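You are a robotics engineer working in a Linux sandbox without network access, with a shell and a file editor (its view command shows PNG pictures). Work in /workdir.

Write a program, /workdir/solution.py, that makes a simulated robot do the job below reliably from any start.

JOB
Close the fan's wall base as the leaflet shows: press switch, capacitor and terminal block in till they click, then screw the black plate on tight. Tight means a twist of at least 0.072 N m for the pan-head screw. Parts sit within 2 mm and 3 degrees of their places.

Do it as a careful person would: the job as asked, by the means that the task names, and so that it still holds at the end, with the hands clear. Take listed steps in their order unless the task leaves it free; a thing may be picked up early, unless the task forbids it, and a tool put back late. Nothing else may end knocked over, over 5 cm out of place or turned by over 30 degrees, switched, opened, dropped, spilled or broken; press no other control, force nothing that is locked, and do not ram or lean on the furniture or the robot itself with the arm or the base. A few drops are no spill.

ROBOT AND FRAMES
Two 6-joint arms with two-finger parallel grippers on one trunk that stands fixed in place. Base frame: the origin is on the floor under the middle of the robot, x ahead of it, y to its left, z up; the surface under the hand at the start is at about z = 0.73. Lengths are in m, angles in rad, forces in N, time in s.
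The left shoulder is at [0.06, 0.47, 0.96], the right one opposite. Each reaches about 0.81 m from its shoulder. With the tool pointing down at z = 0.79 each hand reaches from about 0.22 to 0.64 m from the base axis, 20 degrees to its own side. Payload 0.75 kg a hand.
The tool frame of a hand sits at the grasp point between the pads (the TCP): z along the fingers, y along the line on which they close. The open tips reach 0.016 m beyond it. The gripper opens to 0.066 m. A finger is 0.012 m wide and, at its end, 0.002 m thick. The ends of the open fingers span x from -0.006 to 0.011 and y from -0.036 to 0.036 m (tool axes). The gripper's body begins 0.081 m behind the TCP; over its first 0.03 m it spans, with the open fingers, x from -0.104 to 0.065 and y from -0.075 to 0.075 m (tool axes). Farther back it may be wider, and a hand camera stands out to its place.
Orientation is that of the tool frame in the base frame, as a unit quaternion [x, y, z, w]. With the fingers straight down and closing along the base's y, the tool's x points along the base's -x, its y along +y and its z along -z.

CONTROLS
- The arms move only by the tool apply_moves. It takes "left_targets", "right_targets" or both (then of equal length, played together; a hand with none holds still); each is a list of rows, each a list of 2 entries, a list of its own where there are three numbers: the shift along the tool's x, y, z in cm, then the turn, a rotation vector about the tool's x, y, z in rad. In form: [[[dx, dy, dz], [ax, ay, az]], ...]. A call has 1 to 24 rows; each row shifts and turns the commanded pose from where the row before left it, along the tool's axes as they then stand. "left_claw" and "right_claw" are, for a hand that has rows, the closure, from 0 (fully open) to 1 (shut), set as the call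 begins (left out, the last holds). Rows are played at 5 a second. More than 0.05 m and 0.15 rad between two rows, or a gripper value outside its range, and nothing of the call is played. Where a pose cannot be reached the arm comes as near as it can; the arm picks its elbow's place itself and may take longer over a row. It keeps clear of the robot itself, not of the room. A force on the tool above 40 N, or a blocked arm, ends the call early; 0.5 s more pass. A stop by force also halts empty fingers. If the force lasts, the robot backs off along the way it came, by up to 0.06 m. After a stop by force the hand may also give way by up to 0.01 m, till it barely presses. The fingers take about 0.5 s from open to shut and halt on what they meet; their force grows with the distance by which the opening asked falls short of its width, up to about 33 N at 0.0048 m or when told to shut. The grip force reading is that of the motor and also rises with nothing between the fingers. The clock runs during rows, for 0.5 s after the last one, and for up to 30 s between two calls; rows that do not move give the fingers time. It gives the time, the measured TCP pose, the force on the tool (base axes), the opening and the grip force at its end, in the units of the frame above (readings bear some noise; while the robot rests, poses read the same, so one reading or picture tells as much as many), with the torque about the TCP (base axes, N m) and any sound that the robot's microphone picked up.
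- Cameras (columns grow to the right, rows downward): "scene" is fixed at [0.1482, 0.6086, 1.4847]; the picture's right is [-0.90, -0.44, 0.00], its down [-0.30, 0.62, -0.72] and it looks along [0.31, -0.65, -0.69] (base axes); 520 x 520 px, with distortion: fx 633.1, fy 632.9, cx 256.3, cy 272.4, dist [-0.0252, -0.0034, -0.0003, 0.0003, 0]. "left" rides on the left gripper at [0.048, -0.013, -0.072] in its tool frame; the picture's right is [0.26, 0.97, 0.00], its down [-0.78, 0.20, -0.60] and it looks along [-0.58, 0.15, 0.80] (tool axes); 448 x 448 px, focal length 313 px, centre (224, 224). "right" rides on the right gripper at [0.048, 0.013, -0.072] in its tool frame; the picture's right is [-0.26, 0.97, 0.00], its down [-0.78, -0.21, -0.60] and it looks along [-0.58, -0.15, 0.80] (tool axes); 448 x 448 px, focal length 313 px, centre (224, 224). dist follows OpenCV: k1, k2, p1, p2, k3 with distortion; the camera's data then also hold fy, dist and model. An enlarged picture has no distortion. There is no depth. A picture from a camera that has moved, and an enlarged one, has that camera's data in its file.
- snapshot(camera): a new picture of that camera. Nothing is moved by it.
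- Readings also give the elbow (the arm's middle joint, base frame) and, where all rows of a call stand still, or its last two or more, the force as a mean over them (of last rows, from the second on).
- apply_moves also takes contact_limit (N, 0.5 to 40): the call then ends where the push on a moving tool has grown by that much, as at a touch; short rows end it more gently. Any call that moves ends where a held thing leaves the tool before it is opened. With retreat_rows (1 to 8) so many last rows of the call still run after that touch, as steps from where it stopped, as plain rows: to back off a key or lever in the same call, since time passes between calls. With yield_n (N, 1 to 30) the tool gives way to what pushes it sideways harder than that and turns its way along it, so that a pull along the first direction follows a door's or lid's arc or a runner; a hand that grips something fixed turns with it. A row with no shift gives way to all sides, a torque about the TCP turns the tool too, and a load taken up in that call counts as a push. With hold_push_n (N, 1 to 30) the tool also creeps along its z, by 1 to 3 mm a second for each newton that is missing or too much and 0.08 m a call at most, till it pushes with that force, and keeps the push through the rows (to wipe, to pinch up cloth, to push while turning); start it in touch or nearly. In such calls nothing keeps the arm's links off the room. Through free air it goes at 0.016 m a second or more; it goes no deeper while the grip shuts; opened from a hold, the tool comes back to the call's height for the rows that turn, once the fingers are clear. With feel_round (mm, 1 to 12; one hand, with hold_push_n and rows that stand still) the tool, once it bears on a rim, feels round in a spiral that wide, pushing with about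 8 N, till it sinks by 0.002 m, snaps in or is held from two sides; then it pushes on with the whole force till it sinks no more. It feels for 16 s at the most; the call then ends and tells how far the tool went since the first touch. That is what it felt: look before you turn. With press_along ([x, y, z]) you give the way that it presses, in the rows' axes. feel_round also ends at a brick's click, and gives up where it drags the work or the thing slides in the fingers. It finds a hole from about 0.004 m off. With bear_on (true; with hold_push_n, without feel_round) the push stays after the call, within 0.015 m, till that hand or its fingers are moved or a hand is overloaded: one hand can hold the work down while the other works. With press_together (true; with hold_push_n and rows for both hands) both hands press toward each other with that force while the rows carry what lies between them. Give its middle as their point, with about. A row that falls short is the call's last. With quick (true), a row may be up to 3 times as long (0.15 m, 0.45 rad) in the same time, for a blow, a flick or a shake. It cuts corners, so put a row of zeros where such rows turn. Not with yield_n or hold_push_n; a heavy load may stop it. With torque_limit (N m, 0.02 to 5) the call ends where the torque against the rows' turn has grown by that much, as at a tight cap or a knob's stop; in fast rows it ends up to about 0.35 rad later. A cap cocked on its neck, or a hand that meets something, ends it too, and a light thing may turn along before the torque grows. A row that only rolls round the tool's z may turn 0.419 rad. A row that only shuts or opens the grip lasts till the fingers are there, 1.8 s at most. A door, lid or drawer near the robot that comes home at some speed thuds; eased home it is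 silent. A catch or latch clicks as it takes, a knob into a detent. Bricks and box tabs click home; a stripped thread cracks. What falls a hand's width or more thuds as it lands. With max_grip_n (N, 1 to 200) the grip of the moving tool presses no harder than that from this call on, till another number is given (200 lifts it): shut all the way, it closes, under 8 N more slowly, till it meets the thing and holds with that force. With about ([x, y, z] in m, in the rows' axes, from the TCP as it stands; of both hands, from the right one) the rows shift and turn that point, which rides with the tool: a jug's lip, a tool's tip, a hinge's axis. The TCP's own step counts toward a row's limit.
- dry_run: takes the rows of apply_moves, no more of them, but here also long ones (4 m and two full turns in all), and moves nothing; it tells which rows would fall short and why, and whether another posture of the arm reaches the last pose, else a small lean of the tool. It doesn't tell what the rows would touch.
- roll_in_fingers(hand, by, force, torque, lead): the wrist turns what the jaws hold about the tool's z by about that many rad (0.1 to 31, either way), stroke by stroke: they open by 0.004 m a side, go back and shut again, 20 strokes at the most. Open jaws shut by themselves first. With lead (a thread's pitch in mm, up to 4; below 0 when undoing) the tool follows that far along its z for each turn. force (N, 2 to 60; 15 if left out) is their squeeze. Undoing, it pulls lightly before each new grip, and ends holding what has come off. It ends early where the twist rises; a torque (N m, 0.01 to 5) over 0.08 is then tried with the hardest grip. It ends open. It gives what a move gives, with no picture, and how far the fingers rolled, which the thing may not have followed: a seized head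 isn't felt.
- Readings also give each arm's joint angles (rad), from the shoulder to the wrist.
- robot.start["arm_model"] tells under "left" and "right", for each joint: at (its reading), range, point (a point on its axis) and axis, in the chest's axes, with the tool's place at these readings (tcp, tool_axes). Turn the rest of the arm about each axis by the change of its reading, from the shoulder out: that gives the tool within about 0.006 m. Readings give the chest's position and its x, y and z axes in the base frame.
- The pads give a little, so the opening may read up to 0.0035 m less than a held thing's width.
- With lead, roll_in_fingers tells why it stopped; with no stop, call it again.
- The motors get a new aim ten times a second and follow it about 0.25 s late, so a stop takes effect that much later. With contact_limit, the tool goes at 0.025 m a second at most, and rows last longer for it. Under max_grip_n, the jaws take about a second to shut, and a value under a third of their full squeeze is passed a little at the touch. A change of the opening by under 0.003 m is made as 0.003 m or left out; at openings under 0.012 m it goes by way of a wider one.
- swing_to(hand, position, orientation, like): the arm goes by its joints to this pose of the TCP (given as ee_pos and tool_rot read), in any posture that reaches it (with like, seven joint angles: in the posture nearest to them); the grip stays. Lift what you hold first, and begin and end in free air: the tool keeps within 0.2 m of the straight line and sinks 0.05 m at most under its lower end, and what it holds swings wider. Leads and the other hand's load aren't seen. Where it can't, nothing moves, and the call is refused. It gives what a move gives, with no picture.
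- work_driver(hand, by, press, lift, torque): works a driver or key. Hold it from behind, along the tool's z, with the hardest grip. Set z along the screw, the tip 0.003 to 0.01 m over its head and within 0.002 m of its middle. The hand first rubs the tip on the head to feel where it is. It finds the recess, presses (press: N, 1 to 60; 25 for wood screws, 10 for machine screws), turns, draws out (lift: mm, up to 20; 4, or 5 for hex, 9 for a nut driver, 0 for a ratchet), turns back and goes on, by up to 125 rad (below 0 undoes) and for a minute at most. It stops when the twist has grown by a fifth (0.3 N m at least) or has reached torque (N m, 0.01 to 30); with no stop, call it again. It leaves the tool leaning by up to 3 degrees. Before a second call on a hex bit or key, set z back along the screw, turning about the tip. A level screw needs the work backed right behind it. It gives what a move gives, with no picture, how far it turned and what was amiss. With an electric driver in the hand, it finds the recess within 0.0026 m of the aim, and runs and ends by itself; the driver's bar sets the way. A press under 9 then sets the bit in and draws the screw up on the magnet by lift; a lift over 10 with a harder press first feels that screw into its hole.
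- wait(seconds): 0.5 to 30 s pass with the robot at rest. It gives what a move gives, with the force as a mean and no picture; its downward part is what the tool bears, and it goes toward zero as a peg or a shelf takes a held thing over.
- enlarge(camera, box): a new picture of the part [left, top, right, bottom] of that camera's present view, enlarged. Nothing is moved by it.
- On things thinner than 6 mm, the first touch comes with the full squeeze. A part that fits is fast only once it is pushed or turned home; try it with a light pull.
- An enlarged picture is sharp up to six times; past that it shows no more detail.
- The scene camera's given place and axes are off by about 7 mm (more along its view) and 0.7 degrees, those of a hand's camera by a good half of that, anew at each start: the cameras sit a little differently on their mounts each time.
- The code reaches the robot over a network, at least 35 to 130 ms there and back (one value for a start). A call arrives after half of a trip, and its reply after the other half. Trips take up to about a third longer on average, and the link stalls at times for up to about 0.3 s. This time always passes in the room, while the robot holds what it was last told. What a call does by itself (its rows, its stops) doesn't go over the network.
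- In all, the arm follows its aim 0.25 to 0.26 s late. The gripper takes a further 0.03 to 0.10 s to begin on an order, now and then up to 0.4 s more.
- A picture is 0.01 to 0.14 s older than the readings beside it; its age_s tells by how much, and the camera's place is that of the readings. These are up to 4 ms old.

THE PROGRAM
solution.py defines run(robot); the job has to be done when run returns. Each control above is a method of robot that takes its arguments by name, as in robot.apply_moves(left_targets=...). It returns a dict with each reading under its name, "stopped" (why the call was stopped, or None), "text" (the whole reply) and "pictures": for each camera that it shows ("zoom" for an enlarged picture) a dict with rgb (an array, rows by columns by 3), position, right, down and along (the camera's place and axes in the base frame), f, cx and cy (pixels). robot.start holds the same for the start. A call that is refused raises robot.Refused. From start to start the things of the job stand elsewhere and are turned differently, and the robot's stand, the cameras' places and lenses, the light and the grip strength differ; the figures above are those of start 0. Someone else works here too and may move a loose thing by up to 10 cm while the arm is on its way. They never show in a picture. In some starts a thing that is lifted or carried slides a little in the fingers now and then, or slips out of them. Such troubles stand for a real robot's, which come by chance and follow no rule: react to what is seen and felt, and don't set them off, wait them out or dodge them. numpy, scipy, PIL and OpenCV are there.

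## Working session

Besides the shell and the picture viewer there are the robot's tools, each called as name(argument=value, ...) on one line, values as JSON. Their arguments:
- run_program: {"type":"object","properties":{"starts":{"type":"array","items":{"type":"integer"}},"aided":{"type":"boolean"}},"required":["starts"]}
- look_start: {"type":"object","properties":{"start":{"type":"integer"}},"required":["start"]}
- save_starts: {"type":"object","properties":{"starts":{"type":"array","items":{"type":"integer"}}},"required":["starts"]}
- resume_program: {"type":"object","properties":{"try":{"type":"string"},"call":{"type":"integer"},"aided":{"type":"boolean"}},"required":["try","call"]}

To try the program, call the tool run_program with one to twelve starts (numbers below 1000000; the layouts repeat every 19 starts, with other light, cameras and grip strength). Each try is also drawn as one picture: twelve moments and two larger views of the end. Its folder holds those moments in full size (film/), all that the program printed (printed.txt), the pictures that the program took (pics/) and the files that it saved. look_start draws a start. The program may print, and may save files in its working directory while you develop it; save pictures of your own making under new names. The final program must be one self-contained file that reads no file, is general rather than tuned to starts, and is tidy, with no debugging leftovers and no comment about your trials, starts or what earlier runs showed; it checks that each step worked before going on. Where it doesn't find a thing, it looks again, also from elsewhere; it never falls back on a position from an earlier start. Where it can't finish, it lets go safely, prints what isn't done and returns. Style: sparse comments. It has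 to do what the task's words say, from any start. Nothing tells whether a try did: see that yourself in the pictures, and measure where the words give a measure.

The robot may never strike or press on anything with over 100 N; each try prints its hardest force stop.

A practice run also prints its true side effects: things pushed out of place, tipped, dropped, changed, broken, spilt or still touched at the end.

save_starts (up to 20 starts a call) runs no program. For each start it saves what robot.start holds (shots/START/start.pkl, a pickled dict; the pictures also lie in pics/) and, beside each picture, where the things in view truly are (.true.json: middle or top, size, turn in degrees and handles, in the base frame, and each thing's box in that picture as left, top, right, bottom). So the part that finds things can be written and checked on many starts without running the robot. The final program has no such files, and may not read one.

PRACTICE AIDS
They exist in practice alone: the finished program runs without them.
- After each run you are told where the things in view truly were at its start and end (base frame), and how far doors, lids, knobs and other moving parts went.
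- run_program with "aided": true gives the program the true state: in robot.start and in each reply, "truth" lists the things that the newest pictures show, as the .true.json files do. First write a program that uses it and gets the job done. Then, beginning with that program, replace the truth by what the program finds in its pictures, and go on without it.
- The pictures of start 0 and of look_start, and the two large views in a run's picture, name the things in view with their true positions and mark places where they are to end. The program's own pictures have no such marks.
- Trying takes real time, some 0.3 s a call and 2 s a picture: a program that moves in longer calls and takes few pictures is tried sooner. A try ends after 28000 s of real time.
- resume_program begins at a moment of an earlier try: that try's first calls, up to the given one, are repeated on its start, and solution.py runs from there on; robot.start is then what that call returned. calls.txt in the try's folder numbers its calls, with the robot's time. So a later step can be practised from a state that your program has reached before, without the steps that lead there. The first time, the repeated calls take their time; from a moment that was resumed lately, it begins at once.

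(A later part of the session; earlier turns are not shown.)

```bash
cd /workdir && cat lib/h_hand.py lib/j_job.py
```

```text
# Picking up and putting down

OPENING = 9 * MM


class Hand:
    """Handles the small things with the left arm."""

    def __init__(self, bench):
        self.bench, self.rig, self.arm = bench, bench.rig, bench.rig.left
        self.thing = self.hold = None
        self.misses = []

    def ease(self, kind, pose, among=True):
        """How easy each grip is on a thing at a pose: 1 at best, below 0 where it cannot be had."""
        tools, ease = pose @ kind.grips, np.full(len(kind.grips), -1.0)
        k = np.nonzero(among & (tools[:, 2, 2] < -0.55))[0]
        slack = np.minimum(self.arm.slack(tools[k]), self.arm.slack(moved(tools[k], Z * 0.045))) - 0.03
        for width in np.unique(kind.widths[k[slack > 0]]):
            chosen = (slack > 0) & (kind.widths[k] == width)
            T = tools[k[chosen]]
            ends, rest = self.rig.world.rooms(T, width + OPENING)
            wider = self.rig.world.above(carry(T, finger_points(width + OPENING + 5 * MM)[0]), False).min(1)
            margins = slack[chosen] / 0.15, (ends + kind.give) / (2.5 * MM - 0.7 * kind.give), (rest - 3 * MM) / (8 * MM)
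            least = np.minimum(np.min(margins, 0), 1)
            ease[k[chosen]] = least * np.where(least > 0, (1 - 0.3 * (wider < -kind.give)) * (0.85 - 0.15 * T[:, 2, 2]), 1)
        for miss in self.misses:
            alike = (norm(tools[:, :3, 3] - miss[:3, 3]) < 0.015) & ((tools[:, :3, :3] * miss[:3, :3]).sum((1, 2)) > 2.9)
            ease[alike & (ease > 0)] *= 0.3
        return ease * (1 - 0.1 * norm(carry(kind.grips, TIP[None] - BITE * Z)[:, 0]) / (6 * MM) * (kind is not SCREW))

    def clearings(self):
        """Some free, level places where a thing can be put down and taken anew."""
        world = self.rig.world
        spots = np.array([(x, y, 0) for x in np.arange(0.3, 0.62, 0.02) for y in np.arange(0.12, 0.44, 0.02)])
        rings = spots[:, None] + np.vstack([drum(r, (0,), n=20) for r in (0, 8, 17, 27)])
        levels = world.level(rings, world.wide)
        spots[:, 2] = levels[:, 0]
        board = carry(inv(self.rig.board), spots) / MM
        safe = np.where(spots[:, 2] > TABLE + MM, board[:, 1] < 370, spots[:, 1] < self.bench.home[1, 3] + 0.5)
        spots = spots[(np.ptp(world.level(rings), axis=1) < MM) & (levels.max(1) < spots[:, 2] + MM) & (spots[:, 2] < TABLE + 0.012) & safe]
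        crowd = np.maximum(0, world.level(spots[:, None] + np.vstack([drum(r, (0,)) for r in (45, 70, 110)]), world.wide) - spots[:, 2:])
        chosen = []
        for spot in spots[np.argsort(crowd.mean(1) + 0.03 * norm(spots - (0.45, 0.25, TABLE)))]:
            if len(chosen) < 3 and all(norm(spot - other) > 0.07 for other in chosen):
                chosen.append(spot)
        return chosen

    def plan(self, thing, goals, content):
        """The thing's pose, a grip on it, and where to put it on the way to a goal; None for the goal itself."""
        kind = thing.kind
        poses = [thing.pose @ spin for spin in (kind.spins if kind is SCREW and abs(thing.pose[2, 2]) > 0.9 else kind.spins[:1])]
        eases = np.array([self.ease(kind, pose) for pose in poses])
        here, spin = eases.max(0), eases.argmax(0)
        last = np.max([self.ease(kind, goal, kind.fitting) for goal in goals], 0)
        options = [(np.minimum(here, last), None)]
        if options[0][0].max() < content:
            stages = []
            for spot, (release, rest), yaw in itertools.product(self.clearings(), kind.rests, np.arange(0, 360, 20) * DEG):
                put, lying = (moved(turn(Z * yaw) @ T, spot - Z * carry(T, kind.corners)[:, 2].min()) for T in (release, rest))
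                stages += [(put @ s, lying @ s) for s in (kind.spins if kind is not SCREW else kind.spins[:1])]
            takes = [self.ease(kind, lying, last > 0) for _, lying in stages]
            onward = np.array([np.minimum(take, last).max() for take in takes])
            for (put, _), value in zip(stages, onward):
                if value > 0:
                    options.append((0.5 * np.minimum(np.minimum(here, self.ease(kind, put, here > 0)), value), put))
            if max(value.max() for value, _ in options) <= 0:
                options += [(0.2 * np.minimum(here, self.ease(kind, put, here > 0)), put) for put, _ in stages]
        values, put = max(options, key=lambda option: option[0].max())
        k = values.argmax()
        log("plan", kind.name, "direct %.2f chosen %.2f here %.2f last %.2f" % (options[0][0].max(), values[k], here.max(), last.max()),  # dbg
            "lean %.0f" % (np.arccos(-(poses[spin[k]] @ kind.grips[k])[2, 2]) / DEG), None if put is None else twist(put))  # dbg
        if values[k] <= 0:
            raise Trouble(f"the {kind.name} cannot be gripped where it lies")
        return poses[spin[k]], k, put

    def pick(self, thing, pose, k):
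        rig, arm, kind = self.rig, self.arm, thing.kind
        grip, width = kind.grips[k], kind.widths[k]
        rig.travel(arm, moved(pose @ grip, Z * 0.045), gap=width + OPENING)
        rig.glide(arm, moved(pose @ grip, Z * (kind.reach + 0.006)), pace=10 * MM, rest=1)
        shot = Shot(self.bench.robot, arm)
        spread = spread_along(pose, np.eye(4), (2 * MM, 2 * MM, 0.8 * MM, 0.01, 0.01, 0.03))
        seen, _, share = kind.refine([shot.zoom(pose[:3, 3], 1.5 * kind.size)], pose, spread, 4 * MM)
        keep(rig, shot, "pregrasp", kind=kind.name, pose=seen)  # dbg
        log("pregrasp", (seen - pose)[:3, 3] * 1000, "share %.2f" % share)  # dbg
        if share < 0.35:
            raise Trouble(f"the {kind.name} is not where it was")
        tool = moved(pose @ grip, (seen - pose)[:3, 3] * (1, 1, 0))
        tool = moved(tool, Z * np.clip(0.3 * MM - rig.world.rooms(tool[None], width + OPENING)[0][0], 0, kind.give + MM))
        self.misses.append(tool)
        rig.lower(arm, carry(tool, TIP))
        rig.jaws(arm, 0.0)
        log("grip %.1f of %.1f" % (arm.gap / MM, width / MM), (carry(arm.pose(), TIP) - carry(tool, TIP)) * 1000)  # dbg
        if not width - 4 * MM < arm.gap < width + 3 * MM:
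            raise Trouble(f"the fingers did not close on the {kind.name}")
        self.thing, self.hold = thing, inv(arm.pose()) @ moved(pose, (seen - pose)[:3, 3])
        self.hold[1, 3] = inv(grip)[1, 3]
        self.bench.loose.remove(thing)
        self.bench.chart()
        rig.rise(arm)
        self.check_hold()
        self.misses.pop()

    def check_hold(self):
        """Measure how the thing sits in the fingers."""
        arm, kind = self.arm, self.thing.kind
        shot = Shot(self.bench.robot, arm)
        pose = shot.tool @ self.hold
        view = shot.zoom(pose[:3, 3], 1.3 * kind.size)
        spread = spread_along(pose, shot.tool, (2 * MM, 0.4 * MM, 2 * MM, 0.03, 0.1, 0.04))
        seen, _, share = kind.refine([view], pose, spread, 4 * MM)
        if share < 0.6:
            log("hold doubtful %.2f" % share)  # dbg
            seen, share = max((seen, share), kind.search_in_fingers([view], pose, shot.tool, spread), key=lambda result: result[1])
        keep(self.rig, shot, "hold", kind=kind.name, pose=seen)  # dbg
        log("hold", twist(inv(shot.tool) @ seen @ inv(self.hold))[3:] / DEG, ((inv(shot.tool) @ seen) - self.hold)[:3, 3] * 1000, "share %.2f gap %.1f" % (share, arm.gap / MM))  # dbg
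        if share < 0.35 or arm.gap < 3 * MM:
            raise Trouble(f"the {kind.name} has slipped")
        self.hold = inv(shot.tool) @ seen
        arm.held = carry(self.hold, kind.corners)

    def bring(self, pose, rise):
        """Carry the thing to some height over a pose, and look at it there."""
        self.rig.travel(self.arm, moved(pose, Z * max(rise + 0.015, 0.045)) @ inv(self.hold))
        self.rig.glide(self.arm, moved(pose, Z * rise) @ inv(self.hold), pace=10 * MM, rest=1)
        self.check_hold()
        tool = pose @ inv(self.hold)
        ends, rest = self.rig.world.rooms(tool[None], self.arm.gap)
        log("bring slack %.2f ends %.1f rest %.1f" % (self.arm.slack(tool), ends[0] / MM, rest[0] / MM))  # dbg
        if self.arm.slack(tool) < 0 or ends[0] < -4 * MM or rest[0] < -2 * MM:
            raise Trouble(f"the {self.thing.kind.name} has shifted in the fingers")

    def let_go(self):
        rig, arm = self.rig, self.arm
        pose = arm.pose() @ self.hold
        rig.jaws(arm, arm.gap + OPENING)
        thing, self.thing, arm.held = self.thing, None, None
        thing.pose = pose
        rig.rise(arm, pace=8 * MM)
        return thing

    def put_down(self, pose):
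        self.bring(pose, 0.012)
        self.rig.glide(self.arm, moved(pose, Z * 0.008) @ inv(self.hold))
        self.rig.lower(self.arm, pose[:3, 3], self.hold[:3, 3], 1.5 * MM)
        self.bench.loose.insert(0, self.let_go())
        self.bench.chart()

    def get_free(self):
        """After a mishap: lay down what is still held, or note where it was lost."""
        rig, arm = self.rig, self.arm
        if self.thing is None:
            return
        self.bench.lost = carry(arm.pose(), TIP)
        if arm.gap > 3 * MM:
            rig.rise(arm)
            for spot, yaw in itertools.product(self.clearings(), np.array([0, 30, -30, 60, -60, 90, -90]) * DEG):
                tool = turn(Z * yaw) @ arm.pose()
                solid = carry(tool, np.vstack([carry(self.hold, self.thing.kind.corners), finger_points(arm.gap)[0], BODY]))
                tool = moved(tool, spot + Z * MM - np.r_[carry(tool, TIP)[:2], solid[:, 2].min()])
                if min(arm.slack(tool), arm.slack(moved(tool, Z * 0.045))) > 0 and rig.world.room(tool[None], arm.gap)[0] > -5 * MM:
                    rig.travel(arm, moved(tool, Z * 0.045))
                    rig.glide(arm, tool, pace=6 * MM, free=False)
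                    self.bench.loose.insert(0, self.let_go())
                    return
        self.forget()

    def forget(self):
        self.thing = self.arm.held = None

    def fetch(self, kind, goals):
        """Take up a thing of a kind in a grip that lets it be fitted at one of the goals."""
        for content in (0.5, 0.15, 0.02, 0.02, 0.02):
            thing = self.bench.find(kind)
            pose, k, put = self.plan(thing, goals(), content)
            self.pick(thing, pose, k)
            if put is None:
                return max(goals(), key=lambda goal: self.ease(kind, goal, np.arange(len(kind.grips)) == k)[k])
            self.put_down(put)
        raise Trouble(f"the {kind.name} cannot be turned upright")
# The job

WORKPLACE = np.array([0.40, 0.04])
NEAREST = 0.205


class Job:
    def __init__(self, robot):
        self.robot, self.bench = robot, Bench(robot)
        self.rig, self.hand, self.plate = self.bench.rig, Hand(self.bench), Plate(self.bench)
        self.screws = Screws(self.bench, self.hand)

    def get_ready(self):
        """Calibrate both hands' cameras and both arms on the housing."""
        rig, bench = self.rig, self.bench
        for arm in rig.arms:
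            rig.swing(arm, arm.joints(parking(arm)))
        bench.chart()
        for arm in (rig.right, rig.left):
            picture, s = self.robot.start["pictures"][arm.side], arm.sign
            for side in (Z, (-0.5, 0, 1), (0, -0.5 * s, 1)):
                if arm.lens_found or rig.find_lens(arm, picture):
                    break
                rig.look(arm, carry(rig.housing, Z * 0.05), 0.25, side=side)
                picture = self.robot.snapshot(camera=arm.side)["pictures"][arm.side]
            looks = ((0.36, Z, None), (0.27, Z, s * 1.57), (0.24, (-0.5, 0, 1), 0), (0.24, (0, -0.5 * s, 1), -s * 1.57),
                     (0.22, (-0.5, -0.5 * s, 1), 3.14), (0.2, Z, None))
            if sum(bench.view_housing(arm, distance, side=side, roll=roll) for distance, side, roll in looks) < 4:
                raise Trouble(f"the {arm.side} camera does not find the housing")
            rig.park(arm)
        bench.home = rig.board

    def drag(self, grips, gap, stops):
        """Slide the board by one of these grips on the housing, so that the housing passes through the stops."""
        rig, arm = self.rig, self.rig.right
        places = [rig.housing] + stops
        joints = np.array([arm.solve(place @ grips) for place in places])
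        slack = np.min([arm.slack(moved(place @ grips, Z * rise)) for place in places for rise in (0, 0.05)], 0)
        ease = np.minimum(slack, 0.2) + 0.2 * grips[:, 2, 2] ** 2
        room = np.minimum(rig.world.room(places[0] @ grips, gap), rig.world.rooms(places[-1] @ grips, gap)[1])
        ease[(slack < 0.02) | (room < MM) | ~(abs(np.diff(joints, axis=0)).max((0, 2)) < 1.5)] = -1
        if ease.max() < 0:
            raise Trouble("the housing cannot be gripped")
        grip = grips[ease.argmax()]
        log("drag", ease.max(), np.arccos(-grip[2, 2]) / DEG)  # dbg
        rig.travel(arm, moved(places[0] @ grip, Z * 0.05), gap=gap)
        rig.glide(arm, places[0] @ grip, pace=8 * MM)
        rig.jaws(arm, 0.0)
        hold = inv(places[0]) @ arm.pose()
        log("gap", arm.gap)  # dbg
        try:
            for place in stops:
                goal = moved(place @ hold, -Z * MM)
                rig.glide(arm, goal, pace=10 * MM, free=False)
                log("  short", twist(inv(place) @ arm.pose() @ inv(hold)) * 1000)  # dbg
                beyond = moved(goal, 0.8 * (goal - arm.pose())[:3, 3] * (1, 1, 0))
                if arm.slack(beyond) > 0:
                    rig.play({arm: np.linspace(arm.command, arm.aim(arm.joints(beyond), np.sign(arm.joints(beyond) - arm.q)), 4)[1:]})
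                log("  then", twist(inv(place) @ arm.pose() @ inv(hold)) * 1000)  # dbg
            rig.lean_on(arm, 0 * Z)
        finally:
            place = arm.pose() @ inv(hold)
            rig.places += np.r_[place[:2, 3], yaw_of(place)] - rig.places[HOUSING]
            rig.unsettle(5 * MM, 0.08, MM)
            if self.bench.plate is not None:
                self.bench.plate = rig.housing @ inv(places[0]) @ self.bench.plate
            self.bench.chart()
        rig.jaws(arm, gap)
        rig.rise(arm)
        self.bench.find_housing(arm, 2)

    def bring_near(self):
        """Slide the board to where both arms reach the housing from above."""
        rig = self.rig
        self.plate.locate()
        for _ in range(3):
            x, y = rig.housing[:2, 3]
            least = NEAREST + x - carry(self.bench.plate, LID[0])[:, 0].min()
            goal = flat_frame(max(WORKPLACE[0], least), WORKPLACE[1])
            off = twist(inv(goal) @ rig.housing)
            log("off workplace", off * 1000)  # dbg
            if norm(off[:2]) < 0.022 and abs(off[5]) < 8 * DEG:
                rig.park(rig.right)
                return self.bench.find_housing(rig.left, 2)
            stops = [flat_frame(max(WORKPLACE[0] - 0.025, least), y), flat_frame(goal[0, 3], y)] * int(abs(off[1]) > 0.04)
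            self.drag(grips_across((-54.8, -15, 34), 9.5 * DEG), 0.022, stops + [goal])
        raise Trouble("the board does not slide to its place")

    def put_back(self):
        """Slide the board back to where it was, a little short so as not to touch what stands behind it."""
        rig, home = self.rig, moved(self.bench.home, -X * 0.012)
        rig.park(rig.left)
        self.bench.find_housing(rig.right)
        for _ in range(4):
            ends = np.outer((-0.3, 0.3), Y)
            log("off home", (carry(rig.housing, ends) - carry(home, ends)) * 1000)  # dbg
            if norm(carry(rig.housing, ends) - carry(home, ends)).max() < 0.022:
                return
            stops = [flat_frame(min(rig.housing[0, 3], home[0, 3]), home[1, 3], yaw_of(home)), home]
            self.drag(np.vstack([grips_across((0, 10, 65), across) for across in (0, np.pi / 2)]), WIDEST, stops)
        raise Trouble("the board does not slide back")

    def set_in(self, kind):
        """Put a part into its seat."""
        rig, hand, arm = self.rig, self.hand, self.rig.left
        goal = hand.fetch(kind, lambda: [moved(rig.housing @ kind.seat @ spin, Z * 3 * MM) for spin in kind.spins])
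        seat, rise = inv(rig.housing) @ goal, 13 * MM - kind.corners[:, 2].min() - kind.half[2]
        for _ in range(3):
            rig.travel(arm, moved(rig.housing @ seat, Z * 0.05) @ inv(hand.hold), rest=2)
            self.bench.glance(arm)
            goal = rig.housing @ seat
            hand.bring(goal, rise)
            rig.glide(arm, moved(goal, Z * (rise - 3 * MM)) @ inv(hand.hold))
            foot = carry(hand.hold, -Z * kind.half[2])
            for height in np.arange(rise - 4 * MM, 3 * MM, -5 * MM):
                rig.settle(arm, carry(goal, Z * (height - kind.half[2])), foot, 0.8 * MM, 3)
                log("down", carry(inv(rig.housing), carry(arm.pose(), foot)) * 1000)  # dbg
            start = arm.q
            rig.lean_on(arm, np.outer((4, 8, 12), -Z), foot, start)
            for sideways in (2.5, 4, None):
                log("lean", carry(inv(rig.housing), carry(arm.pose(), foot)) * 1000)  # dbg
                if carry(arm.pose(), foot)[2] < TABLE + (SEAT_FLOOR + 4) * MM:
                    rig.lean_on(arm, -Z * 0.5, foot)
                    return hand.let_go()
                if sideways:
                    rig.wiggle(arm, 11, foot, start, sideways)
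            rig.rise(arm, 0.03, 5 * MM)
        raise Trouble(f"the {kind.name} does not go into its seat")

    def press_home(self, kind):
        """Press on a part with the shut fingers, harder and harder, till it clicks."""
        rig, arm = self.rig, self.rig.left
        top = carry(rig.housing @ kind.seat, Z * kind.corners[:, 2].max())
        tools = np.array([frame(top, leaning(toward, lean, roll)) @ frame(-TIP) for toward in np.arange(0, 360, 15) * DEG
                          for lean in np.arange(0, 36, 5) * DEG for roll in (0, np.pi)])
        slack = np.minimum(arm.slack(tools), arm.slack(moved(tools, Z * 0.03)))
        tool = tools[np.argmax(np.minimum(slack, 0.3) - 0.5 * np.arccos(-tools[:, 2, 2]))]
        rig.travel(arm, moved(tool, Z * 0.03), gap=0.0)
        rig.glide(arm, moved(tool, Z * 0.012), pace=8 * MM)
        rig.lower(arm, top + Z * 6 * MM)
        start = arm.joints(moved(arm.pose(), -Z * 5 * MM))
        for force in range(4, 52, 4):
            reply = rig.lean_on(arm, -Z * force, start=start, rows=2)
            height = (carry(arm.pose(), TIP) - top)[2]
            log("press", force, (carry(arm.pose(), TIP) - top) * 1000, reply["left_contact_force"])  # dbg
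            if rig.clicked or force > 12 and abs(height) > 6 * MM:
                break
        rig.lean_on(arm, -Z * 0.5)
        rig.rise(arm)

    def fit_part(self, kind):
        self.rig.clicked = False
        thing = self.set_in(kind)
        try:
            if not self.rig.clicked:
                self.press_home(kind)
        finally:
            if self.rig.clicked:
                self.bench.fitted.append(Thing(kind, kind.seat))
            else:
                self.bench.loose.insert(0, thing)
            self.bench.chart()
        if not self.rig.clicked:
            raise Trouble(f"the {kind.name} does not click home")

    def regroup(self):
        """After a mishap: free both hands and bring them clear."""
        rig = self.rig
        for handler in (self.plate, self.hand):
            arm = handler.arm
            try:
                handler.get_free()
            except Trouble:
                handler.forget()
            if arm.pose()[2, 3] < TABLE + 0.12:
                rig.jaws(arm, arm.gap + OPENING)
                rig.rise(arm)
            rig.reset(arm)
            self.bench.chart()
            rig.park(arm)

    def steps(self):
        """The steps of the job: a name, what to do, and the hand that looks at the housing before another attempt."""
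        rig, bench = self.rig, self.bench
        yield "calibrating", self.get_ready, None
        yield "bringing the board near", self.bring_near, rig.right
        yield "finding the parts", lambda: bench.survey(lambda: not any(map(bench.missing, (*PARTS, SCREW)))), rig.left
        for kind in PARTS:
            yield f"pressing in the {kind.name}", lambda: bench.has_fitted(kind) or self.fit_part(kind), rig.left
        yield "laying the plate on", lambda: (rig.park(rig.left), self.plate.lay_on(), rig.park(rig.right)), None
        for i, boss in enumerate(BOSSES[::-1]):
            yield f"putting in screw {i + 1}", lambda: self.screws.insert(boss), rig.left
        for i, boss in enumerate(BOSSES[::-1]):
            yield f"tightening screw {i + 1}", lambda: self.screws.tighten(boss), rig.left if boss[1] > 0 else rig.right
        yield "putting the board back", self.put_back, None

    def attempt(self, name, step, looker):
        """Do a step, starting it anew after a mishap. Tells whether it worked."""
        for again in range(5):
            try:
                if again:
                    self.regroup()
                    if looker:
                        self.bench.find_housing(looker)
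                step()
                return True
            except (Trouble, self.robot.Refused) as trouble:
                print(f"{name}: {trouble}")
                log("TROUBLE", name, ":", trouble, "call", SPY[0].n)  # dbg
        return False


def run(robot):
    job = Job(robot)
    steps = job.steps()
    for name, step, looker in steps:
        if not job.attempt(name, step, looker):
            print("Not done:", ", ".join([name] + [later for later, _, _ in steps]))
            break
    job.attempt("clearing the hands", job.regroup, None)
```

```bash
cd /workdir && cat lib/i_plate.py lib/i_screws.py
```

```text
# The plate, which the right arm handles. Its frame is the housing's once it is in place.

PLATE_MIDDLE = Z * PLATE_TOP * MM
LEANS = np.arange(-45, 46, 5) * DEG


def plate_edges(view, T):
    return [("dark", silhouette(view, T, LID, 5 * MM * view.scale(carry(T, PLATE_MIDDLE)))[0]), LID_EDGES[1]]


def far_plate_edges(view, T):
    """The edges of a plate in the housing that the rim does not hide."""
    edge = LID_EDGES[0][1]
    away = (np.cross(Z, edge[:, 3:]) * unit(carry(inv(T), view.pose[:3, 3]) - edge[:, :3])).sum(1) > 0.15
    return [("dark", edge[away]), LID_EDGES[1]]


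def fit_plate(views, T, sigmas, widest, edges=plate_edges):
    """Fit the plate, whose spread is given about its middle."""
    lever = np.eye(6)
    lever[:3, 3:] = np.cross(PLATE_MIDDLE, np.eye(3)).T
    return fit(edges, views, T, lever @ np.diag(sigmas) ** 2 @ lever.T, np.geomspace(widest, 0.7 * MM, 8))


def grips_across(spot, across):
    """Tool poses with the fingertips at a spot given in mm, closing along a level direction, at many leans."""
    return np.array([frame(np.array(spot) * MM, leaning(across + np.pi / 2, lean, roll)) @ frame(-TIP)
                     for lean in LEANS for roll in (0, np.pi)])


class Plate:
    def __init__(self, bench):
        self.bench, self.rig, self.arm = bench, bench.rig, bench.rig.right
        self.hold = None

    def spot(self, near):
        """Look for the plate about a place."""
        shot = self.rig.look(self.arm, near, 0.3)
        view = shot.whole()
        poses = [flat_frame(*near[:2], yaw, near[2] - PLATE_TOP * MM) for yaw in np.arange(0, 360, 5) * DEG]
        guess, score = match_level(view, LID[:1], "dark", poses, PLATE_TOP * MM, 0.12, 3 * MM)
        fits = [fit_plate([view], guess, (0.005, 0.005, 0.003 * k, 0.03 * k, 0.03 * k, 0.05), (5 + 3 * k) * MM) for k in (1, 5)]
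        pose, _, share = max(fits, key=lambda result: result[2])
        keep(self.rig, shot, "plate", pose=pose)  # dbg
        log("plate spot", twist(pose), "score %.2f share %.2f" % (score, share))  # dbg
        return pose if share > 0.5 else None

    def locate(self):
        rig, bench = self.rig, self.bench
        places = [carry(rig.board, (x, y, 0.012)) for x, y in ((-0.03, -0.28), (-0.1, -0.22), (0.06, -0.3), (-0.08, -0.38))]
        places += [carry(rig.housing, (x, y, z)) for x, y, z in ((0, 0, 0.064), (0, -0.15, 0.04), (-0.12, -0.05, 0.02), (0.12, -0.05, 0.02))]
        if bench.plate is not None:
            middle = carry(bench.plate, PLATE_MIDDLE)
            bench.plate = None
            bench.chart()
            places.insert(0, np.r_[middle[:2], min(middle[2], rig.world.level(middle + drum(55, (0,))).max() + 3 * MM)])
        for place in places:
            pose = self.spot(place)
            if pose is not None:
                views = [rig.look(self.arm, carry(pose, PLATE_MIDDLE), 0.24, side=side).whole() for side in ((-0.5, -0.5, 1), (0.3, 0.6, 1))]
                pose, _, share = fit_plate(views, pose, (0.005, 0.005, 0.008, 0.08, 0.08, 0.03), 6 * MM)
                log("plate", twist(pose) * 1000, "share %.2f" % share)  # dbg
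                if share > 0.55:
                    bench.plate = pose
                    bench.chart()
                    return
        raise Trouble("the plate is nowhere to be seen")

    def grip_for(self, poses):
        """The grip on the hanger that suits these poses of the plate best, and its width."""
        grips = np.vstack([grips_across((0, 10, 65), across) for across in (0, np.pi / 2)])
        widths = np.repeat([0.03, 0.05], len(grips) // 2)
        slack = np.min([self.arm.slack(moved(pose @ grips, Z * rise)) for pose in poses for rise in (0, 0.07)], 0)
        room = np.min([self.rig.world.rooms(pose @ grips, WIDEST)[1] for pose in poses], 0)
        ease = np.where((slack > 0.03) & (room > 4 * MM), np.minimum(slack, 0.2) + 0.2 * grips[:, 2, 2] ** 2 - 2 * widths, -1)
        return (grips[ease.argmax()], widths[ease.argmax()]) if ease.max() > -1 else None

    def check_hold(self):
        shot = Shot(self.bench.robot, self.arm)
        view, expected = shot.whole(), shot.tool @ self.hold
        fits = [fit_plate([view], expected, np.array((MM, 2 * MM, MM, 0.05, 0.015, 0.02)) * k, 5 * MM * k) for k in (1, 3)]
        pose, _, share = fits[int(fits[1][2] > fits[0][2] + 0.1)]
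        keep(self.rig, shot, "platehold", pose=pose)  # dbg
        log("plate hold", twist(inv(expected) @ pose) * 1000, "share %.2f gap %.1f" % (share, self.arm.gap / MM))  # dbg
        if share < 0.5 or self.arm.gap < 0.025:
            raise Trouble("the plate has slipped")
        self.hold = inv(shot.tool) @ pose
        self.arm.held = carry(self.hold, LID[0][::4, :3])

    def pick(self, grip, width):
        rig, arm, bench = self.rig, self.arm, self.bench
        rig.travel(arm, moved(bench.plate @ grip, Z * 0.05), gap=width + 0.015)
        rig.glide(arm, moved(bench.plate @ grip, Z * 0.018), pace=10 * MM, rest=1)
        pose, _, share = fit_plate([Shot(bench.robot, arm).whole()], bench.plate, (2 * MM, 2 * MM, MM, 0.01, 0.01, 0.015), 4 * MM)
        log("plate pregrasp", twist(inv(bench.plate) @ pose) * 1000, share)  # dbg
        if share < 0.5:
            raise Trouble("the plate is not where it was")
        rig.lower(arm, carry(pose @ grip, TIP), within=1.2 * MM)
        rig.jaws(arm, 0.0)
        if abs(arm.gap - width) > 4.5 * MM:
            raise Trouble("the fingers did not close on the plate's hanger")
        self.hold, bench.plate = inv(arm.pose()) @ pose, None
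        bench.chart()
        rig.rise(arm, 0.07)
        self.check_hold()

    def let_go(self):
        rig, arm = self.rig, self.arm
        self.forget()
        rig.jaws(arm, arm.gap + 0.015)
        rig.rise(arm)

    def put_down(self, yaw):
        """Lay the plate on the free end of the board."""
        rig, arm = self.rig, self.arm
        tool = rig.board @ flat_frame(0, -0.3, yaw, (BOARD_TOP - BOSS_TOP) * MM) @ inv(self.hold)
        rig.travel(arm, moved(tool, Z * 0.04))
        rig.glide(arm, tool, pace=6 * MM, free=False)
        self.let_go()

    def get_free(self):
        """After a mishap: lay the plate down if it is still held, else note where it was lost."""
        if self.hold is None:
            return
        if self.arm.gap > 0.02:
            self.rig.rise(self.arm, 0.03)
            self.put_down(yaw_of(inv(self.rig.board) @ self.arm.pose() @ self.hold))
        self.forget()

    def forget(self):
        if self.hold is not None:
            self.bench.plate, self.hold, self.arm.held = self.arm.pose() @ self.hold, None, None

    def lay_on(self):
        rig, arm, bench = self.rig, self.arm, self.bench
        bench.find_housing(arm)
        self.locate()
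        grip = self.grip_for([bench.plate, rig.housing])
        if grip is None:
            raise Trouble("the plate cannot be gripped where it lies")
        self.pick(*grip)
        rig.travel(arm, moved(rig.housing, Z * 0.04) @ inv(self.hold))
        self.check_hold()
        for _ in range(4):
            rig.glide(arm, moved(rig.housing, Z * 0.02) @ inv(self.hold))
            rig.glide(arm, moved(rig.housing, Z * 0.012) @ inv(self.hold), pace=4 * MM, rest=1)
            off = twist(inv(rig.housing) @ arm.pose() @ self.hold)
            log("plate hover", off * 1000)  # dbg
            if abs(off[5]) < 0.007 and norm(off[3:5]) < 0.015:
                break
        middle, seated = carry(self.hold, PLATE_MIDDLE), arm.joints(rig.housing @ inv(self.hold))
        rig.lower(arm, carry(rig.housing, PLATE_MIDDLE + Z * 4 * MM), middle, 0.6 * MM)
        log("plate low", twist(inv(rig.housing) @ arm.pose() @ self.hold) * 1000)  # dbg
        rig.lean_on(arm, np.outer((2, 5), -Z), middle, seated, 2)
        log("plate lean", twist(inv(rig.housing) @ arm.pose() @ self.hold) * 1000)  # dbg
        for sideways in (2, 3.5):
            if carry(arm.pose(), middle)[2] > TABLE + (PLATE_TOP + 1.5) * MM:
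                rig.wiggle(arm, 4, middle, seated, sideways)
                log("plate wiggle", twist(inv(rig.housing) @ arm.pose() @ self.hold) * 1000)  # dbg
        rig.lean_on(arm, -Z * 2, middle)
        self.let_go()
        self.check_seat()

    def check_seat(self):
        """See from three sides that the plate lies down inside the rim."""
        rig, bench = self.rig, self.bench
        views, sights = [], []
        rig.unsettle(2 * MM, 0.01, MM)
        for side in ((-1, 0, 1), (0.6, -0.7, 1), (0.4, 0.8, 1)):
            shot = rig.look(self.arm, carry(rig.housing, PLATE_MIDDLE), 0.24, side=side, avoid=sights)
            views.append(shot.whole())
            sights.append(views[-1].pose[:3, 2])
            seen = rig.register(shot, lambda view, T: CLOSED_EDGES[:1])
            views[-1].pose = inv(rig.housing) @ views[-1].pose
            keep_view(views[-1], "seat", LID_EDGES[0][1][:, :3])  # dbg
        pose, _, share = fit_plate(views, np.eye(4), (2 * MM, 2 * MM, 3 * MM, 0.05, 0.05, 0.02), 4 * MM, far_plate_edges)
        heights = carry(pose, LID_EDGES[0][1][:, :3])[:, 2] / MM - PLATE_TOP
        log("plate seat", twist(pose) * 1000, "share %.2f heights %.1f %.1f" % (share, heights.min(), heights.max()), [t for t in SPY[0].truth or [] if 'plate' in t['name'] or 'housing' in t['name']])  # dbg
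        if share < 0.5 or heights.max() > 2.5:
            raise Trouble("the plate does not lie inside the rim")
        bench.plate, bench.closed = None, True
        bench.chart()
# The screws: dropped into their holes by the left hand, then turned between the fingertips

TIGHT = 0.072
LEAD = 0.8 * MM / (2 * np.pi)
HEAD_TOP, HEAD_HEIGHT, SCREW_TIP = 8 * MM, 4.2 * MM, -8.2 * MM
STANDING = 4.8 * MM
HOLE_EDGES = [("any", arc(0 * Z, 3, 24))]
RING_EDGES = [("any", np.vstack([arc(8 * Z, 3.6, 32), arc(8 * Z, 2.85, 28)]))]
ROUND_HEAD = 15 * MM
WRIST = 2.85


def screw_at(boss, height):
    """The pose of an upright screw whose head is some way above the plate."""
    return frame(np.array([*boss, PLATE_TOP]) * MM + Z * (height + HEAD_HEIGHT - HEAD_TOP))


def recess(view, pose):
    """The look of a head's recess, as a unit vector."""
    points, uv = overhead(view, carry(pose, Z * HEAD_TOP), 2.6 * MM, 0.1 * MM)
    patch = sample(np.log(view.rgb.mean(2) + 20), uv)
    patch = (blur(patch, 1) - blur(patch, 5))[norm(points - points.mean((0, 1))) < 2.4 * MM]
    return unit(patch - patch.mean())


class Screws:
    def __init__(self, bench, hand):
        self.bench, self.rig, self.hand = bench, bench.rig, hand
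        self.twists = {}

    def side_views(self, hole):
        """Two views of the held screw from the right hand, each placed by the hole that it shows."""
        rig, tool, views, sights = self.rig, self.rig.left.pose(), [], []
        across = tool[:3, 1] * np.sign(tool[:3, 1] @ (rig.right.shoulder - hole))
        ahead = unit(tool[:3, 2] * (1, 1, 0))
        for side in (across + 0.5 * Z, across + 1.2 * ahead + Z, ahead + Z, across + 0.6 * ahead + 0.4 * Z):
            view = rig.look(rig.right, hole, 0.17, side=side, avoid=sights).zoom(hole + Z * 0.008, 0.022)
            sights.append(unit(hole - view.pose[:3, 3]))
            view.hidden |= view.mask([carry(tool @ self.hand.hold, solid) for solid in SCREW.solids])
            score, guess = match([view], lambda *_: HOLE_EDGES, [frame(hole)], 5 * MM, (5 * MM, 5 * MM, 0), 0.25 * MM)[0]
            seen, _, share = fit(lambda *_: HOLE_EDGES, [view], guess, spread_of(MM, 0.01), np.array([0.6, 0.4, 0.3, 0.2]) * MM, floor=0.01)
            log("hole", (seen[:3, 3] - hole) * 1000, sights[-1], "score %.2f share %.2f" % (score, share))  # dbg
            keep_view(view, "hole", carry(seen, HOLE_EDGES[0][1][:, :3]), pose=seen)  # dbg
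            if share > 0.6:
                view.pose, view.hidden = moved(view.pose, hole - seen[:3, 3]), 0 * view.hidden
                views.append(view)
            if len(views) == 2:
                return views
        raise Trouble("a hole in the plate cannot be seen")

    def view_again(self, earlier, hole):
        view = Shot(self.bench.robot, self.rig.right).zoom(hole + Z * 0.008, 0.022)
        view.pose = earlier.pose
        return view

    def insert(self, boss):
        rig, hand, arm = self.rig, self.hand, self.rig.left
        goal = hand.fetch(SCREW, lambda: [rig.housing @ screw_at(boss, 7 * MM) @ spin for spin in SCREW.spins])
        hole = carry(rig.housing, np.array([*boss, PLATE_TOP]) * MM)
        hand.bring(goal, 13 * MM)
        spread = spread_of(2 * MM, 0.12)
        for _ in range(5):
            views = self.side_views(hole)
            seen, share = SCREW.search_in_fingers(views, arm.pose() @ hand.hold, arm.pose(), spread)
            keep_view(views[0], "side", carry(seen, SCREW.corners), pose=seen), keep_view(views[1], "side", carry(seen, SCREW.corners), pose=seen)  # dbg
            log("side", (carry(seen, Z * SCREW_TIP) - hole) * 1000, "believed", (carry(arm.pose() @ hand.hold, Z * SCREW_TIP) - hole) * 1000, seen[:3, 2], "share %.2f" % share)  # dbg
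            if share < 0.45:
                raise Trouble("the screw cannot be seen in the fingers")
            offset = carry(arm.pose() @ hand.hold, Z * 5 * MM) - carry(seen, Z * 5 * MM)
            hand.hold = inv(arm.pose()) @ moved(seen, offset)
            tip = carry(hand.hold, Z * SCREW_TIP)
            if angle(seen[:3, 2], Z) < 9 * DEG:
                rig.lower(arm, hole + offset + Z * 1.5 * MM, tip, 0.4 * MM)
                for depth in (1.5, 4.5):
                    rig.creep(arm, hole + offset - Z * depth * MM - carry(arm.pose(), tip), tip)
                view = self.view_again(views[-1], hole)
                seen, _, share = SCREW.refine([view], moved(arm.pose() @ hand.hold, -offset), spread_of(0.7 * MM, 0.15), sunk=hole[2] + MM)
                miss = carry(seen, Z * SCREW_TIP) - hole
                keep_view(view, "in", carry(seen, SCREW.corners), pose=seen)  # dbg
                log("in", miss * 1000, (carry(arm.pose(), tip) - offset - hole) * 1000, seen[:3, 2], "share %.2f" % share)  # dbg
                if share > 0.4 and miss[2] < -1.5 * MM and norm(miss[:2]) < 2 * MM:
                    return self.leave(boss, views[-1], hole)
                rig.rise(arm, 0.012, 4 * MM)
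            upright = frame(goal[:3, 3], rot(np.cross(seen[:3, 2], Z)) @ seen[:3, :3])
            rig.glide(arm, moved(upright, offset + Z * 13 * MM) @ inv(hand.hold), pace=5 * MM, rest=1)
        raise Trouble("the screw does not go into its hole")

    def leave(self, boss, earlier, hole):
        """Let go of the screw, and see that it stands in its hole."""
        self.hand.let_go()
        view, expected = self.view_again(earlier, hole), self.rig.housing @ screw_at(boss, STANDING)
        seen, _, share = SCREW.refine([view], expected, spread_of(1.5 * MM, 0.1), 3 * MM, hole[2] + MM)
        keep_view(view, "left", carry(seen, SCREW.corners), pose=seen)  # dbg
        log("stands", (seen - expected)[:3, 3] * 1000, seen[:3, 2], "share %.2f" % share)  # dbg
        self.rig.park(self.rig.right)
        if share < 0.4 or norm((seen - expected)[:3, 3]) > 4 * MM:
            self.bench.lost = hole
            raise Trouble("the screw does not stand in its hole")
        self.bench.fitted.append(Thing(SCREW, screw_at(boss, STANDING)))
        self.bench.chart()

    def find_head(self, arm, pose, window=3 * MM):
        """A screw's pose by the ring on its head, and the look of its recess; None if it is not seen."""
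        view = Shot(self.bench.robot, arm).zoom(carry(pose, Z * HEAD_TOP), 0.012)

        def edges(view, T):
            return RING_EDGES + [("any", *silhouette(view, T, SCREW.solids[:1], 8))]

        guess = match([view], edges, [pose], 0.012, (window, window, 0), 0.2 * MM)[0][1]
        sight = unit(carry(guess, Z * HEAD_TOP) - view.pose[:3, 3])
        reaches = np.array([0.5, 0.4, 0.3, 0.25, 0.2, 0.15]) * MM
        fits = [fit(lambda *_: RING_EDGES, [view], moved(guess, sight * d * MM), spread_of(3 * MM, 0.02), reaches) for d in (0, -4, 4)]
        seen, _, share = max(fits, key=lambda result: result[2])
        keep_view(view, "head", carry(seen, RING_EDGES[0][1][:, :3]), pose=seen)  # dbg
        log("head", (seen - pose)[:3, 3] * 1000, "share %.2f" % share)  # dbg
        return (frame(carry(seen, Z * HEAD_TOP) - Z * HEAD_TOP), recess(view, seen)) if share > 0.62 else None

    def roll(self, arm, to, gap, push=0.0):
        """Set the fingers, then roll the wrist alone to an angle that grows clockwise."""
        start = arm.aim(arm.q, np.zeros(6))
        end = start - push * arm.jacobian(arm.q)[2] / STIFFNESS
        reply = self.rig.play({arm: [start] * (2 if gap else 3) + [end, np.r_[end[:5], arm.sign * to]]}, gap=gap, rest=1)
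        arm.lead = np.zeros(6)
        return reply

    def feel(self, arm, by, steps):
        """Roll the wrist slowly on; gives the mean torque against it."""
        torques = []
        for _ in range(steps):
            commands = [arm.command + np.eye(6)[5] * arm.sign * by / steps * k / 3 for k in (1, 2, 3)]
            torques.append(self.rig.play({arm: commands})[arm.side + "_ft_torque"][2])
        return np.mean(torques[1:])

    def straddle(self, boss):
        """Put the nearer hand round a head.

        Gives the arm, the screw's pose, the plate's level as felt, and the middle and length of the wrist's sweep
        within which lowered fingers keep off the rim.
        """
        rig = self.rig
        pose, outward = rig.housing @ screw_at(boss, STANDING / 2), np.array(boss) - (0, 60.5 if boss[1] > 0 else -84.5)
        tool = frame(carry(pose, Z * 0.002), leaning(yaw_of(rig.housing) + np.arctan2(outward[1], outward[0]), 0))
        arm = min(rig.arms, key=lambda arm: norm(arm.shoulder - tool[:3, 3]))
        inward = arm.sign * (arm.solve(tool) - arm.errors[:6])[5]
        first, last = max(inward - 1.4, -WRIST), min(inward + 1.4, WRIST)
        tool = tool @ turn(Z * ((first + last) / 2 - inward))
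        rig.park(rig.other(arm))
        rig.travel(arm, moved(tool, Z * 0.055), gap=ROUND_HEAD)
        rig.glide(arm, moved(tool, Z * (TIP[2] + 0.013)), pace=8 * MM, rest=1)
        for to in ((first + last) / 2, first, last):
            self.roll(arm, to, ROUND_HEAD)
            found = self.find_head(arm, pose, 6 * MM)
            if found:
                break
        else:
            raise Trouble("a screw's head cannot be seen")
        self.roll(arm, (first + last) / 2, ROUND_HEAD)
        pose, tips = found[0], Z * TIP[2]
        level = np.r_[pose[:2, 3], TABLE + PLATE_TOP * MM]
        rig.lower(arm, level + Z * 4 * MM, tips)
        rig.lean_on(arm, -Z * 5, tips, arm.joints(moved(arm.pose(), level - carry(arm.pose(), tips))))
        floor = carry(arm.pose(), tips)[2]
        log("floor", arm.side, (floor - level[2]) / MM, "head over it", (pose[2, 3] + HEAD_TOP - HEAD_HEIGHT - floor) / MM, first, last)  # dbg
        rig.lean_on(arm, Z * 0.5, tips)
        rig.settle(arm, np.r_[pose[:2, 3], floor + 3.5 * MM], tips, height=1)
        return arm, pose, floor, (first + last) / 2, last - first

    def tighten(self, boss):
        """Run a screw down stroke by stroke, then turn on till it has held against the hardest grip several times."""
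        rig = self.rig
        arm, pose, floor, middle, sweep = self.straddle(boss)
        idle = self.feel(arm, 0.4, 8)
        before, stalls, unseen, twists, lowest = None, 0, 0, [], np.inf
        height = pose[2, 3] + HEAD_TOP - HEAD_HEIGHT - floor
        for _ in range(70):
            strokes = [(0, 2 * WRIST, 1.9), (middle, 0.75 * np.pi, 0.65 if sweep > 2.3 else 9), (middle, 1.14, 0.5)]
            centre, length = next(((c, a) for c, a, least in strokes if height > least * MM and not stalls), (middle, np.pi / 4))
            last = length == np.pi / 4
            self.roll(arm, centre - length / 2, ROUND_HEAD)
            found = self.find_head(arm, pose)
            unseen = 0 if found else unseen + 1
            if unseen > 3:
                raise Trouble("a screw's head cannot be seen")
            pose, look = found or (pose, None)
            height = pose[2, 3] + HEAD_TOP - HEAD_HEIGHT - floor
            likeness = 0 if before is None or look is None else before @ look
            stalls += likeness > 0.35 and (last or height < 1.2 * MM)
            log("stroke %.2f height %.2f like %.2f stalls %d" % (length, height / MM, likeness, stalls), twists, screw_truth(pose))  # dbg
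            if stalls >= 6 and np.max(twists, initial=0) >= TIGHT or stalls >= 11:
                break
            level = max(height + 0.3 * MM, 2.9 * MM) if length > np.pi else max(height, 0) + 0.7 * MM
            rig.settle(arm, np.r_[pose[:2, 3], floor + level], np.array([(2.5 if last else 0.7) * MM, 0, TIP[2]]), tries=3, height=1.2)
            try:
                if last and stalls:
                    self.roll(arm, centre - length / 2, 0.0)
                    twists.append(self.feel(arm, length, 5) - idle)
                else:
                    self.roll(arm, centre + length / 2, 0.0, 3.0 * (length > np.pi and height > lowest - 0.3 * MM))
            except Trouble as trouble:
                log("stroke:", trouble)  # dbg
                look = None
            log("   grip %.1f" % (arm.gap / MM), (carry(arm.pose(), Z * TIP[2]) - np.r_[pose[:2, 3], floor]) * 1000)  # dbg
            before, lowest = look if 6.8 * MM < arm.gap < 9 * MM else None, min(lowest, height)
            height -= length * LEAD
        rig.rise(arm)
        if stalls < 6 or height > MM:
            raise Trouble("a screw does not go home")
        self.twists[boss] = max(twists, default=0.0)
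```

```bash
cd /workdir && cat lib/z_dev.py tmp/dv.py tmp/full.py tmp/ld.py mk.py ed.py
```

```text
import os, pickle, sys, time
np.set_printoptions(suppress=True, linewidth=200, precision=2)
LOGF = [None]
def log(*a):
    print(*[round(float(x), 3) if isinstance(x, (float, np.floating)) else x for x in a], file=LOGF[0] or sys.stdout, flush=True)
def overlay(view, points=(), k=1.5, im=None, col=(255, 0, 0)):
    if im is None: im = cv2.resize(np.clip(view.rgb, 0, 255).astype(np.uint8), None, fx=k, fy=k, interpolation=cv2.INTER_CUBIC)
    if len(points):
        for u, v in (view.project(points) + .5) * k - .5:
            if 0 <= u < im.shape[1] - 1 and 0 <= v < im.shape[0] - 1: cv2.circle(im, (int(u * 8), int(v * 8)), 9, col, -1, cv2.LINE_AA, 3)
    return im
def sheet(name, ims, cols=4):
    ims = list(ims)
    while len(ims) % cols: ims.append(ims[0] * 0)
    cv2.imwrite(name, np.vstack([np.hstack(ims[i:i + cols]) for i in range(0, len(ims), cols)])[..., ::-1])
KEPT = []; TRUTH = {}
def keep(rig, s, tag, **more):
    KEPT.append(dict(tag=tag, side=s.arm.side, q=s.q, gap=s.gap, tool=s.tool, places=rig.places.copy(), mount=s.arm.mount, errors=s.arm.errors,
        views=[dict(rgb=np.clip(v.rgb * s.arm.white + .5, 0, 255).astype(np.uint8), f=v.f, cx=v.centre[0] + .5, cy=v.centre[1] + .5, pose=v.pose) for v in s.views], truth=SPY[0].truth if SPY[0] else None, white=s.arm.white, **more))
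SPY = [None]
class Spy:
    """Wraps the robot: counts calls, remembers the truth, logs sounds and stops."""
    def __init__(self, robot):
        self.robot, self.start, self.Refused, self.n, self.truth, self.time = robot, robot.start, robot.Refused, 0, robot.start.get('truth'), 0; SPY[0] = self
    def __getattr__(self, name):
        def call(**k):
            self.n += 1; r = getattr(self.robot, name)(**k)
            if r.get('truth'): self.truth = r['truth']
            self.time = r.get('time', self.time); self.last = r
            extra = [l for l in r['text'].splitlines() if l.strip() and not l.startswith(('left_', 'right_', 'time', 'chest', 'truth', 'left joints', 'right joints')) and name not in ('snapshot', 'enlarge')]
            extra = [l for l in extra if not l.startswith('stops so far')]
            if extra and VERBOSE[0]: log('  [%d %s t=%.0f]' % (self.n, name, self.time), ' / '.join(extra)[:400])
            return r
        return call
VERBOSE = [True]
def save(job, name):
    import io
    class P(pickle.Pickler):
        def persistent_id(self, o):
            if isinstance(o, Spy): return 'robot'
            if isinstance(o, World): return 'world'
            if isinstance(o, Kind): return o.name
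            if isinstance(o, View): return 'view'
            if isinstance(o, type) and o.__name__ in globals() and o is globals()[o.__name__] and o.__module__ not in ('numpy', 'builtins'): return 'class ' + o.__name__
    f = io.BytesIO(); P(f).dump(job); open(name + '.ck', 'wb').write(f.getvalue()); log('checkpoint', name, 'call', SPY[0].n, 'time', SPY[0].time)
def restore(robot):
    import io, base64
    class U(pickle.Unpickler):
        def persistent_load(self, k):
            if k.startswith('class '): return globals()[k[6:]]
            return {'robot': robot, 'world': None, 'view': None, **{o.name: o for o in globals().values() if isinstance(o, Kind)}}[k]
    job = U(io.BytesIO(base64.b64decode(STATE))).load()
    for shot, *_ in job.rig.sightings: shot.views = []
    job.bench.chart(); return job
def keep_view(view, tag, points=(), **more):
    KEPT.append(dict(tag=tag, views=[dict(rgb=np.clip(view.rgb + .5, 0, 255).astype(np.uint8), f=view.f, cx=view.centre[0] + .5, cy=view.centre[1] + .5, pose=view.pose)], points=points, white=1.0, call=SPY[0].n if SPY[0] else 0, **more))
def screw_truth(pose):
    T = [t for t in SPY[0].truth or [] if t['name'] == 'pan-head screw' and norm(np.array(t['centre']) - pose[:3, 3]) < .025]
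    return [(t['centre'][2], t['yaw'], t['tilt']) for t in T]
def near_truth(pose):
    T = [(norm(np.array(t['centre']) - pose[:3, 3]), t) for t in (SPY[0].truth if SPY[0] else None) or [] if any(k in t['name'] for k in ('head screw', 'switch', 'capac', 'terminal'))]
    if not T: return ''
    d, t = min(T, key=lambda a: a[0])
    return '<%s %.0fmm tilt %d>' % (t['name'].split()[-1], d / MM, t['tilt']) if d < .025 else '<nothing>'
IMS=[]
def peek(rig,P,tag,r=0.02,move=None,arm=None,d=(0.17,0.21,0.25,0.3)):
    arm=arm or rig.right
    if move is not None:
        for dist in d:
            try: rig.look(arm,P,dist,side=move); break
            except Trouble: pass
    s=Shot(rig.robot,arm); v=s.zoom(P,r); keep(rig,s,tag)
    im=overlay(v,k=1); im=(255*(im/255.)**.7).astype(np.uint8); cv2.putText(im,tag,(5,20),0,.7,(255,0,0),2); IMS.append(im); return s
def truth(rig,near=None):
    for t in SPY[0].truth or []:
        if 'screw' in str(t.get('name')) and 'driver' not in str(t.get('name')): log('   truth',t)
def run(robot):
    LOGF[0]=open('out.txt','w'); robot=Spy(robot); job=restore(robot) if STATE else Job(robot)
    try: main(robot,job,job.rig)
    except Exception:
        import traceback; log(traceback.format_exc())
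    finally:
        if IMS: sheet('sheet.png',IMS,3 if len(IMS)<10 else 4)
        pickle.dump(KEPT,open('log.pkl','wb')); log('end',robot.n,robot.time)
UNTIL = None
def brief():
    T = SPY[0].truth or []
    return '; '.join('%s %s y%d t%d' % (t['name'].split()[-1], np.round(np.array(t.get('centre', t.get('top', (0, 0, 0)))) * 1000).astype(int).tolist(), t.get('yaw', 0), t.get('tilt', 0)) for t in T if any(k in t['name'] for k in ('head screw', 'switch', 'capac', 'terminal', 'plate', 'housing', 'base')))
def main(robot, job, rig):
    VERBOSE[0] = True
    first = getattr(job, 'step_no', 0)
    for i, (name, step, looker) in enumerate(job.steps()):
        if i < first: continue
        t0 = time.process_time()
        log('=== STEP', i, name, 'call', robot.n, 'time', robot.time)
        ok = job.attempt(name, step, looker)
        log('=== DONE' if ok else '=== FAILED', i, name, 'cpu %.0f' % (time.process_time() - t0), brief())
        if not ok: break
        job.step_no = i + 1
        save(job, 's%02d' % (i + 1))
        pickle.dump(KEPT, open('log%02d.pkl' % i, 'wb')); KEPT.clear()
        if UNTIL is not None and i >= UNTIL: return
    job.attempt("clearing the hands", job.regroup, None)
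    log('twists', job.screws.twists)
from meas import *
def load(run,tags,rel=True):
    out=[]
    for d in pickle.load(open(f'/workdir/runs/{run}/log.pkl','rb')):
        if d['tag'] in tags:
            vs=[View(p,p['pose']) for p in d['views']]
            for v in vs:
                v.hide_fingers(d['tool'],d['gap'],.001)
                if rel: v.pose=inv(flat_frame(*d['places'][0]))@v.pose
            out.append(vs)
    return out
def grid(im,xs,ys,pitch,step=20):
    for x in range(int(np.ceil(xs[0]/step))*step,xs[1],step):
        u=int((x-xs[0])/pitch); cv2.line(im,(u,0),(u,6),(0,255,0)); cv2.putText(im,str(x),(u-10,18),0,.35,(0,255,0))
    for y in range(int(np.ceil(ys[0]/step))*step,ys[1],step):
        u=int((ys[1]-y)/pitch); cv2.line(im,(0,u),(6,u),(0,255,0)); cv2.putText(im,str(y),(8,u+4),0,.35,(0,255,0))
    return im
KINDS={'switch':'SWITCH','capac':'CAPACITOR','terminal':'TERMINAL','head screw':'SCREW'}
def closes(run):
    """yields (kind, truth dict, [[whole,zoom]...], record)"""
    L=[d for d in pickle.load(open(f'/workdir/runs/{run}/log.pkl','rb')) if d['tag']=='close']
    for i in range(0,len(L)-2,3):
        t=L[i]['thing']; kind=[globals()[v] for k,v in KINDS.items() if k in t['name']][0]; V=[]
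        for d in L[i:i+3]:
            vs=[View(p,p['pose']) for p in d['views']]
            for v in vs: v.hide_fingers(d['tool'],d['gap'],.0007)
            V.append(vs)
        yield kind,t,V,L[i]
def crop(v,c,r,n=200,pts=(),gamma=.7):
    u=v.project(c); k=n/(v.scale(c)*2*r); M=np.array([[k,0,n/2-k*u[0]],[0,k,n/2-k*u[1]]])
    im=cv2.warpAffine((255*(np.clip(v.rgb,0,255)/255)**gamma).astype(np.uint8),M,(n,n),flags=cv2.INTER_CUBIC)
    if len(pts):
        for a,b in v.project(pts)*k+M[:,2]:
            if 0<=a<n and 0<=b<n: cv2.circle(im,(int(a*8),int(b*8)),5,(255,0,0),-1,cv2.LINE_AA,3)
    return im
"""mk.py [--final] [extra files]: concatenates lib/[a-y]_*.py (+extras) into solution.py (or OUT=...)"""
import sys,glob,re,os
args=sys.argv[1:]; final='--final' in args; args=[a for a in args if a!='--final']
ck=[a for a in args if a.endswith('.ck')]; args=[a for a in args if a not in ck]
files=sorted(glob.glob('/workdir/lib/[a-y]_*.py'))+([] if final else ['/workdir/lib/z_dev.py'])+args
out='\n'.join(open(f).read().rstrip('\n')+'\n\n' for f in files)
import base64
if not final: out+='STATE=%r\n'%(base64.b64encode(open(ck[0],'rb').read()) if ck else None)
if final: out=''.join(l for l in out.splitlines(True) if not l.rstrip().endswith('# dbg'))
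open(os.environ.get('OUT','/workdir/solution.py'),'w').write(out.rstrip('\n')+'\n')
def sub(p,*pairs):
    p='/workdir/lib/'+p if '/' not in p else p; s=open(p).read()
    for a,b in zip(pairs[::2],pairs[1::2]):
        assert s.count(a)==1,(p,a,s.count(a)); s=s.replace(a,b)
    open(p,'w').write(s)
def redef(p,name,text):
    """replace a def/class (by its header start) with text"""
    p='/workdir/lib/'+p; L=open(p).read().split('\n'); i=[k for k,l in enumerate(L) if l.lstrip().startswith(name)]; assert len(i)==1,(name,i); i=i[0]
    ind=len(L[i])-len(L[i].lstrip()); j=i+1
    while j<len(L) and (not L[j].strip() or len(L[j])-len(L[j].lstrip())>ind): j+=1
    while not L[j-1].strip(): j-=1
    if not text.strip():
        while j<len(L) and not L[j].strip(): j+=1
        L[i:j]=[]
    else: L[i:j]=text.strip('\n').split('\n')
    open(p,'w').write('\n'.join(L).rstrip('\n')+'\n')
```

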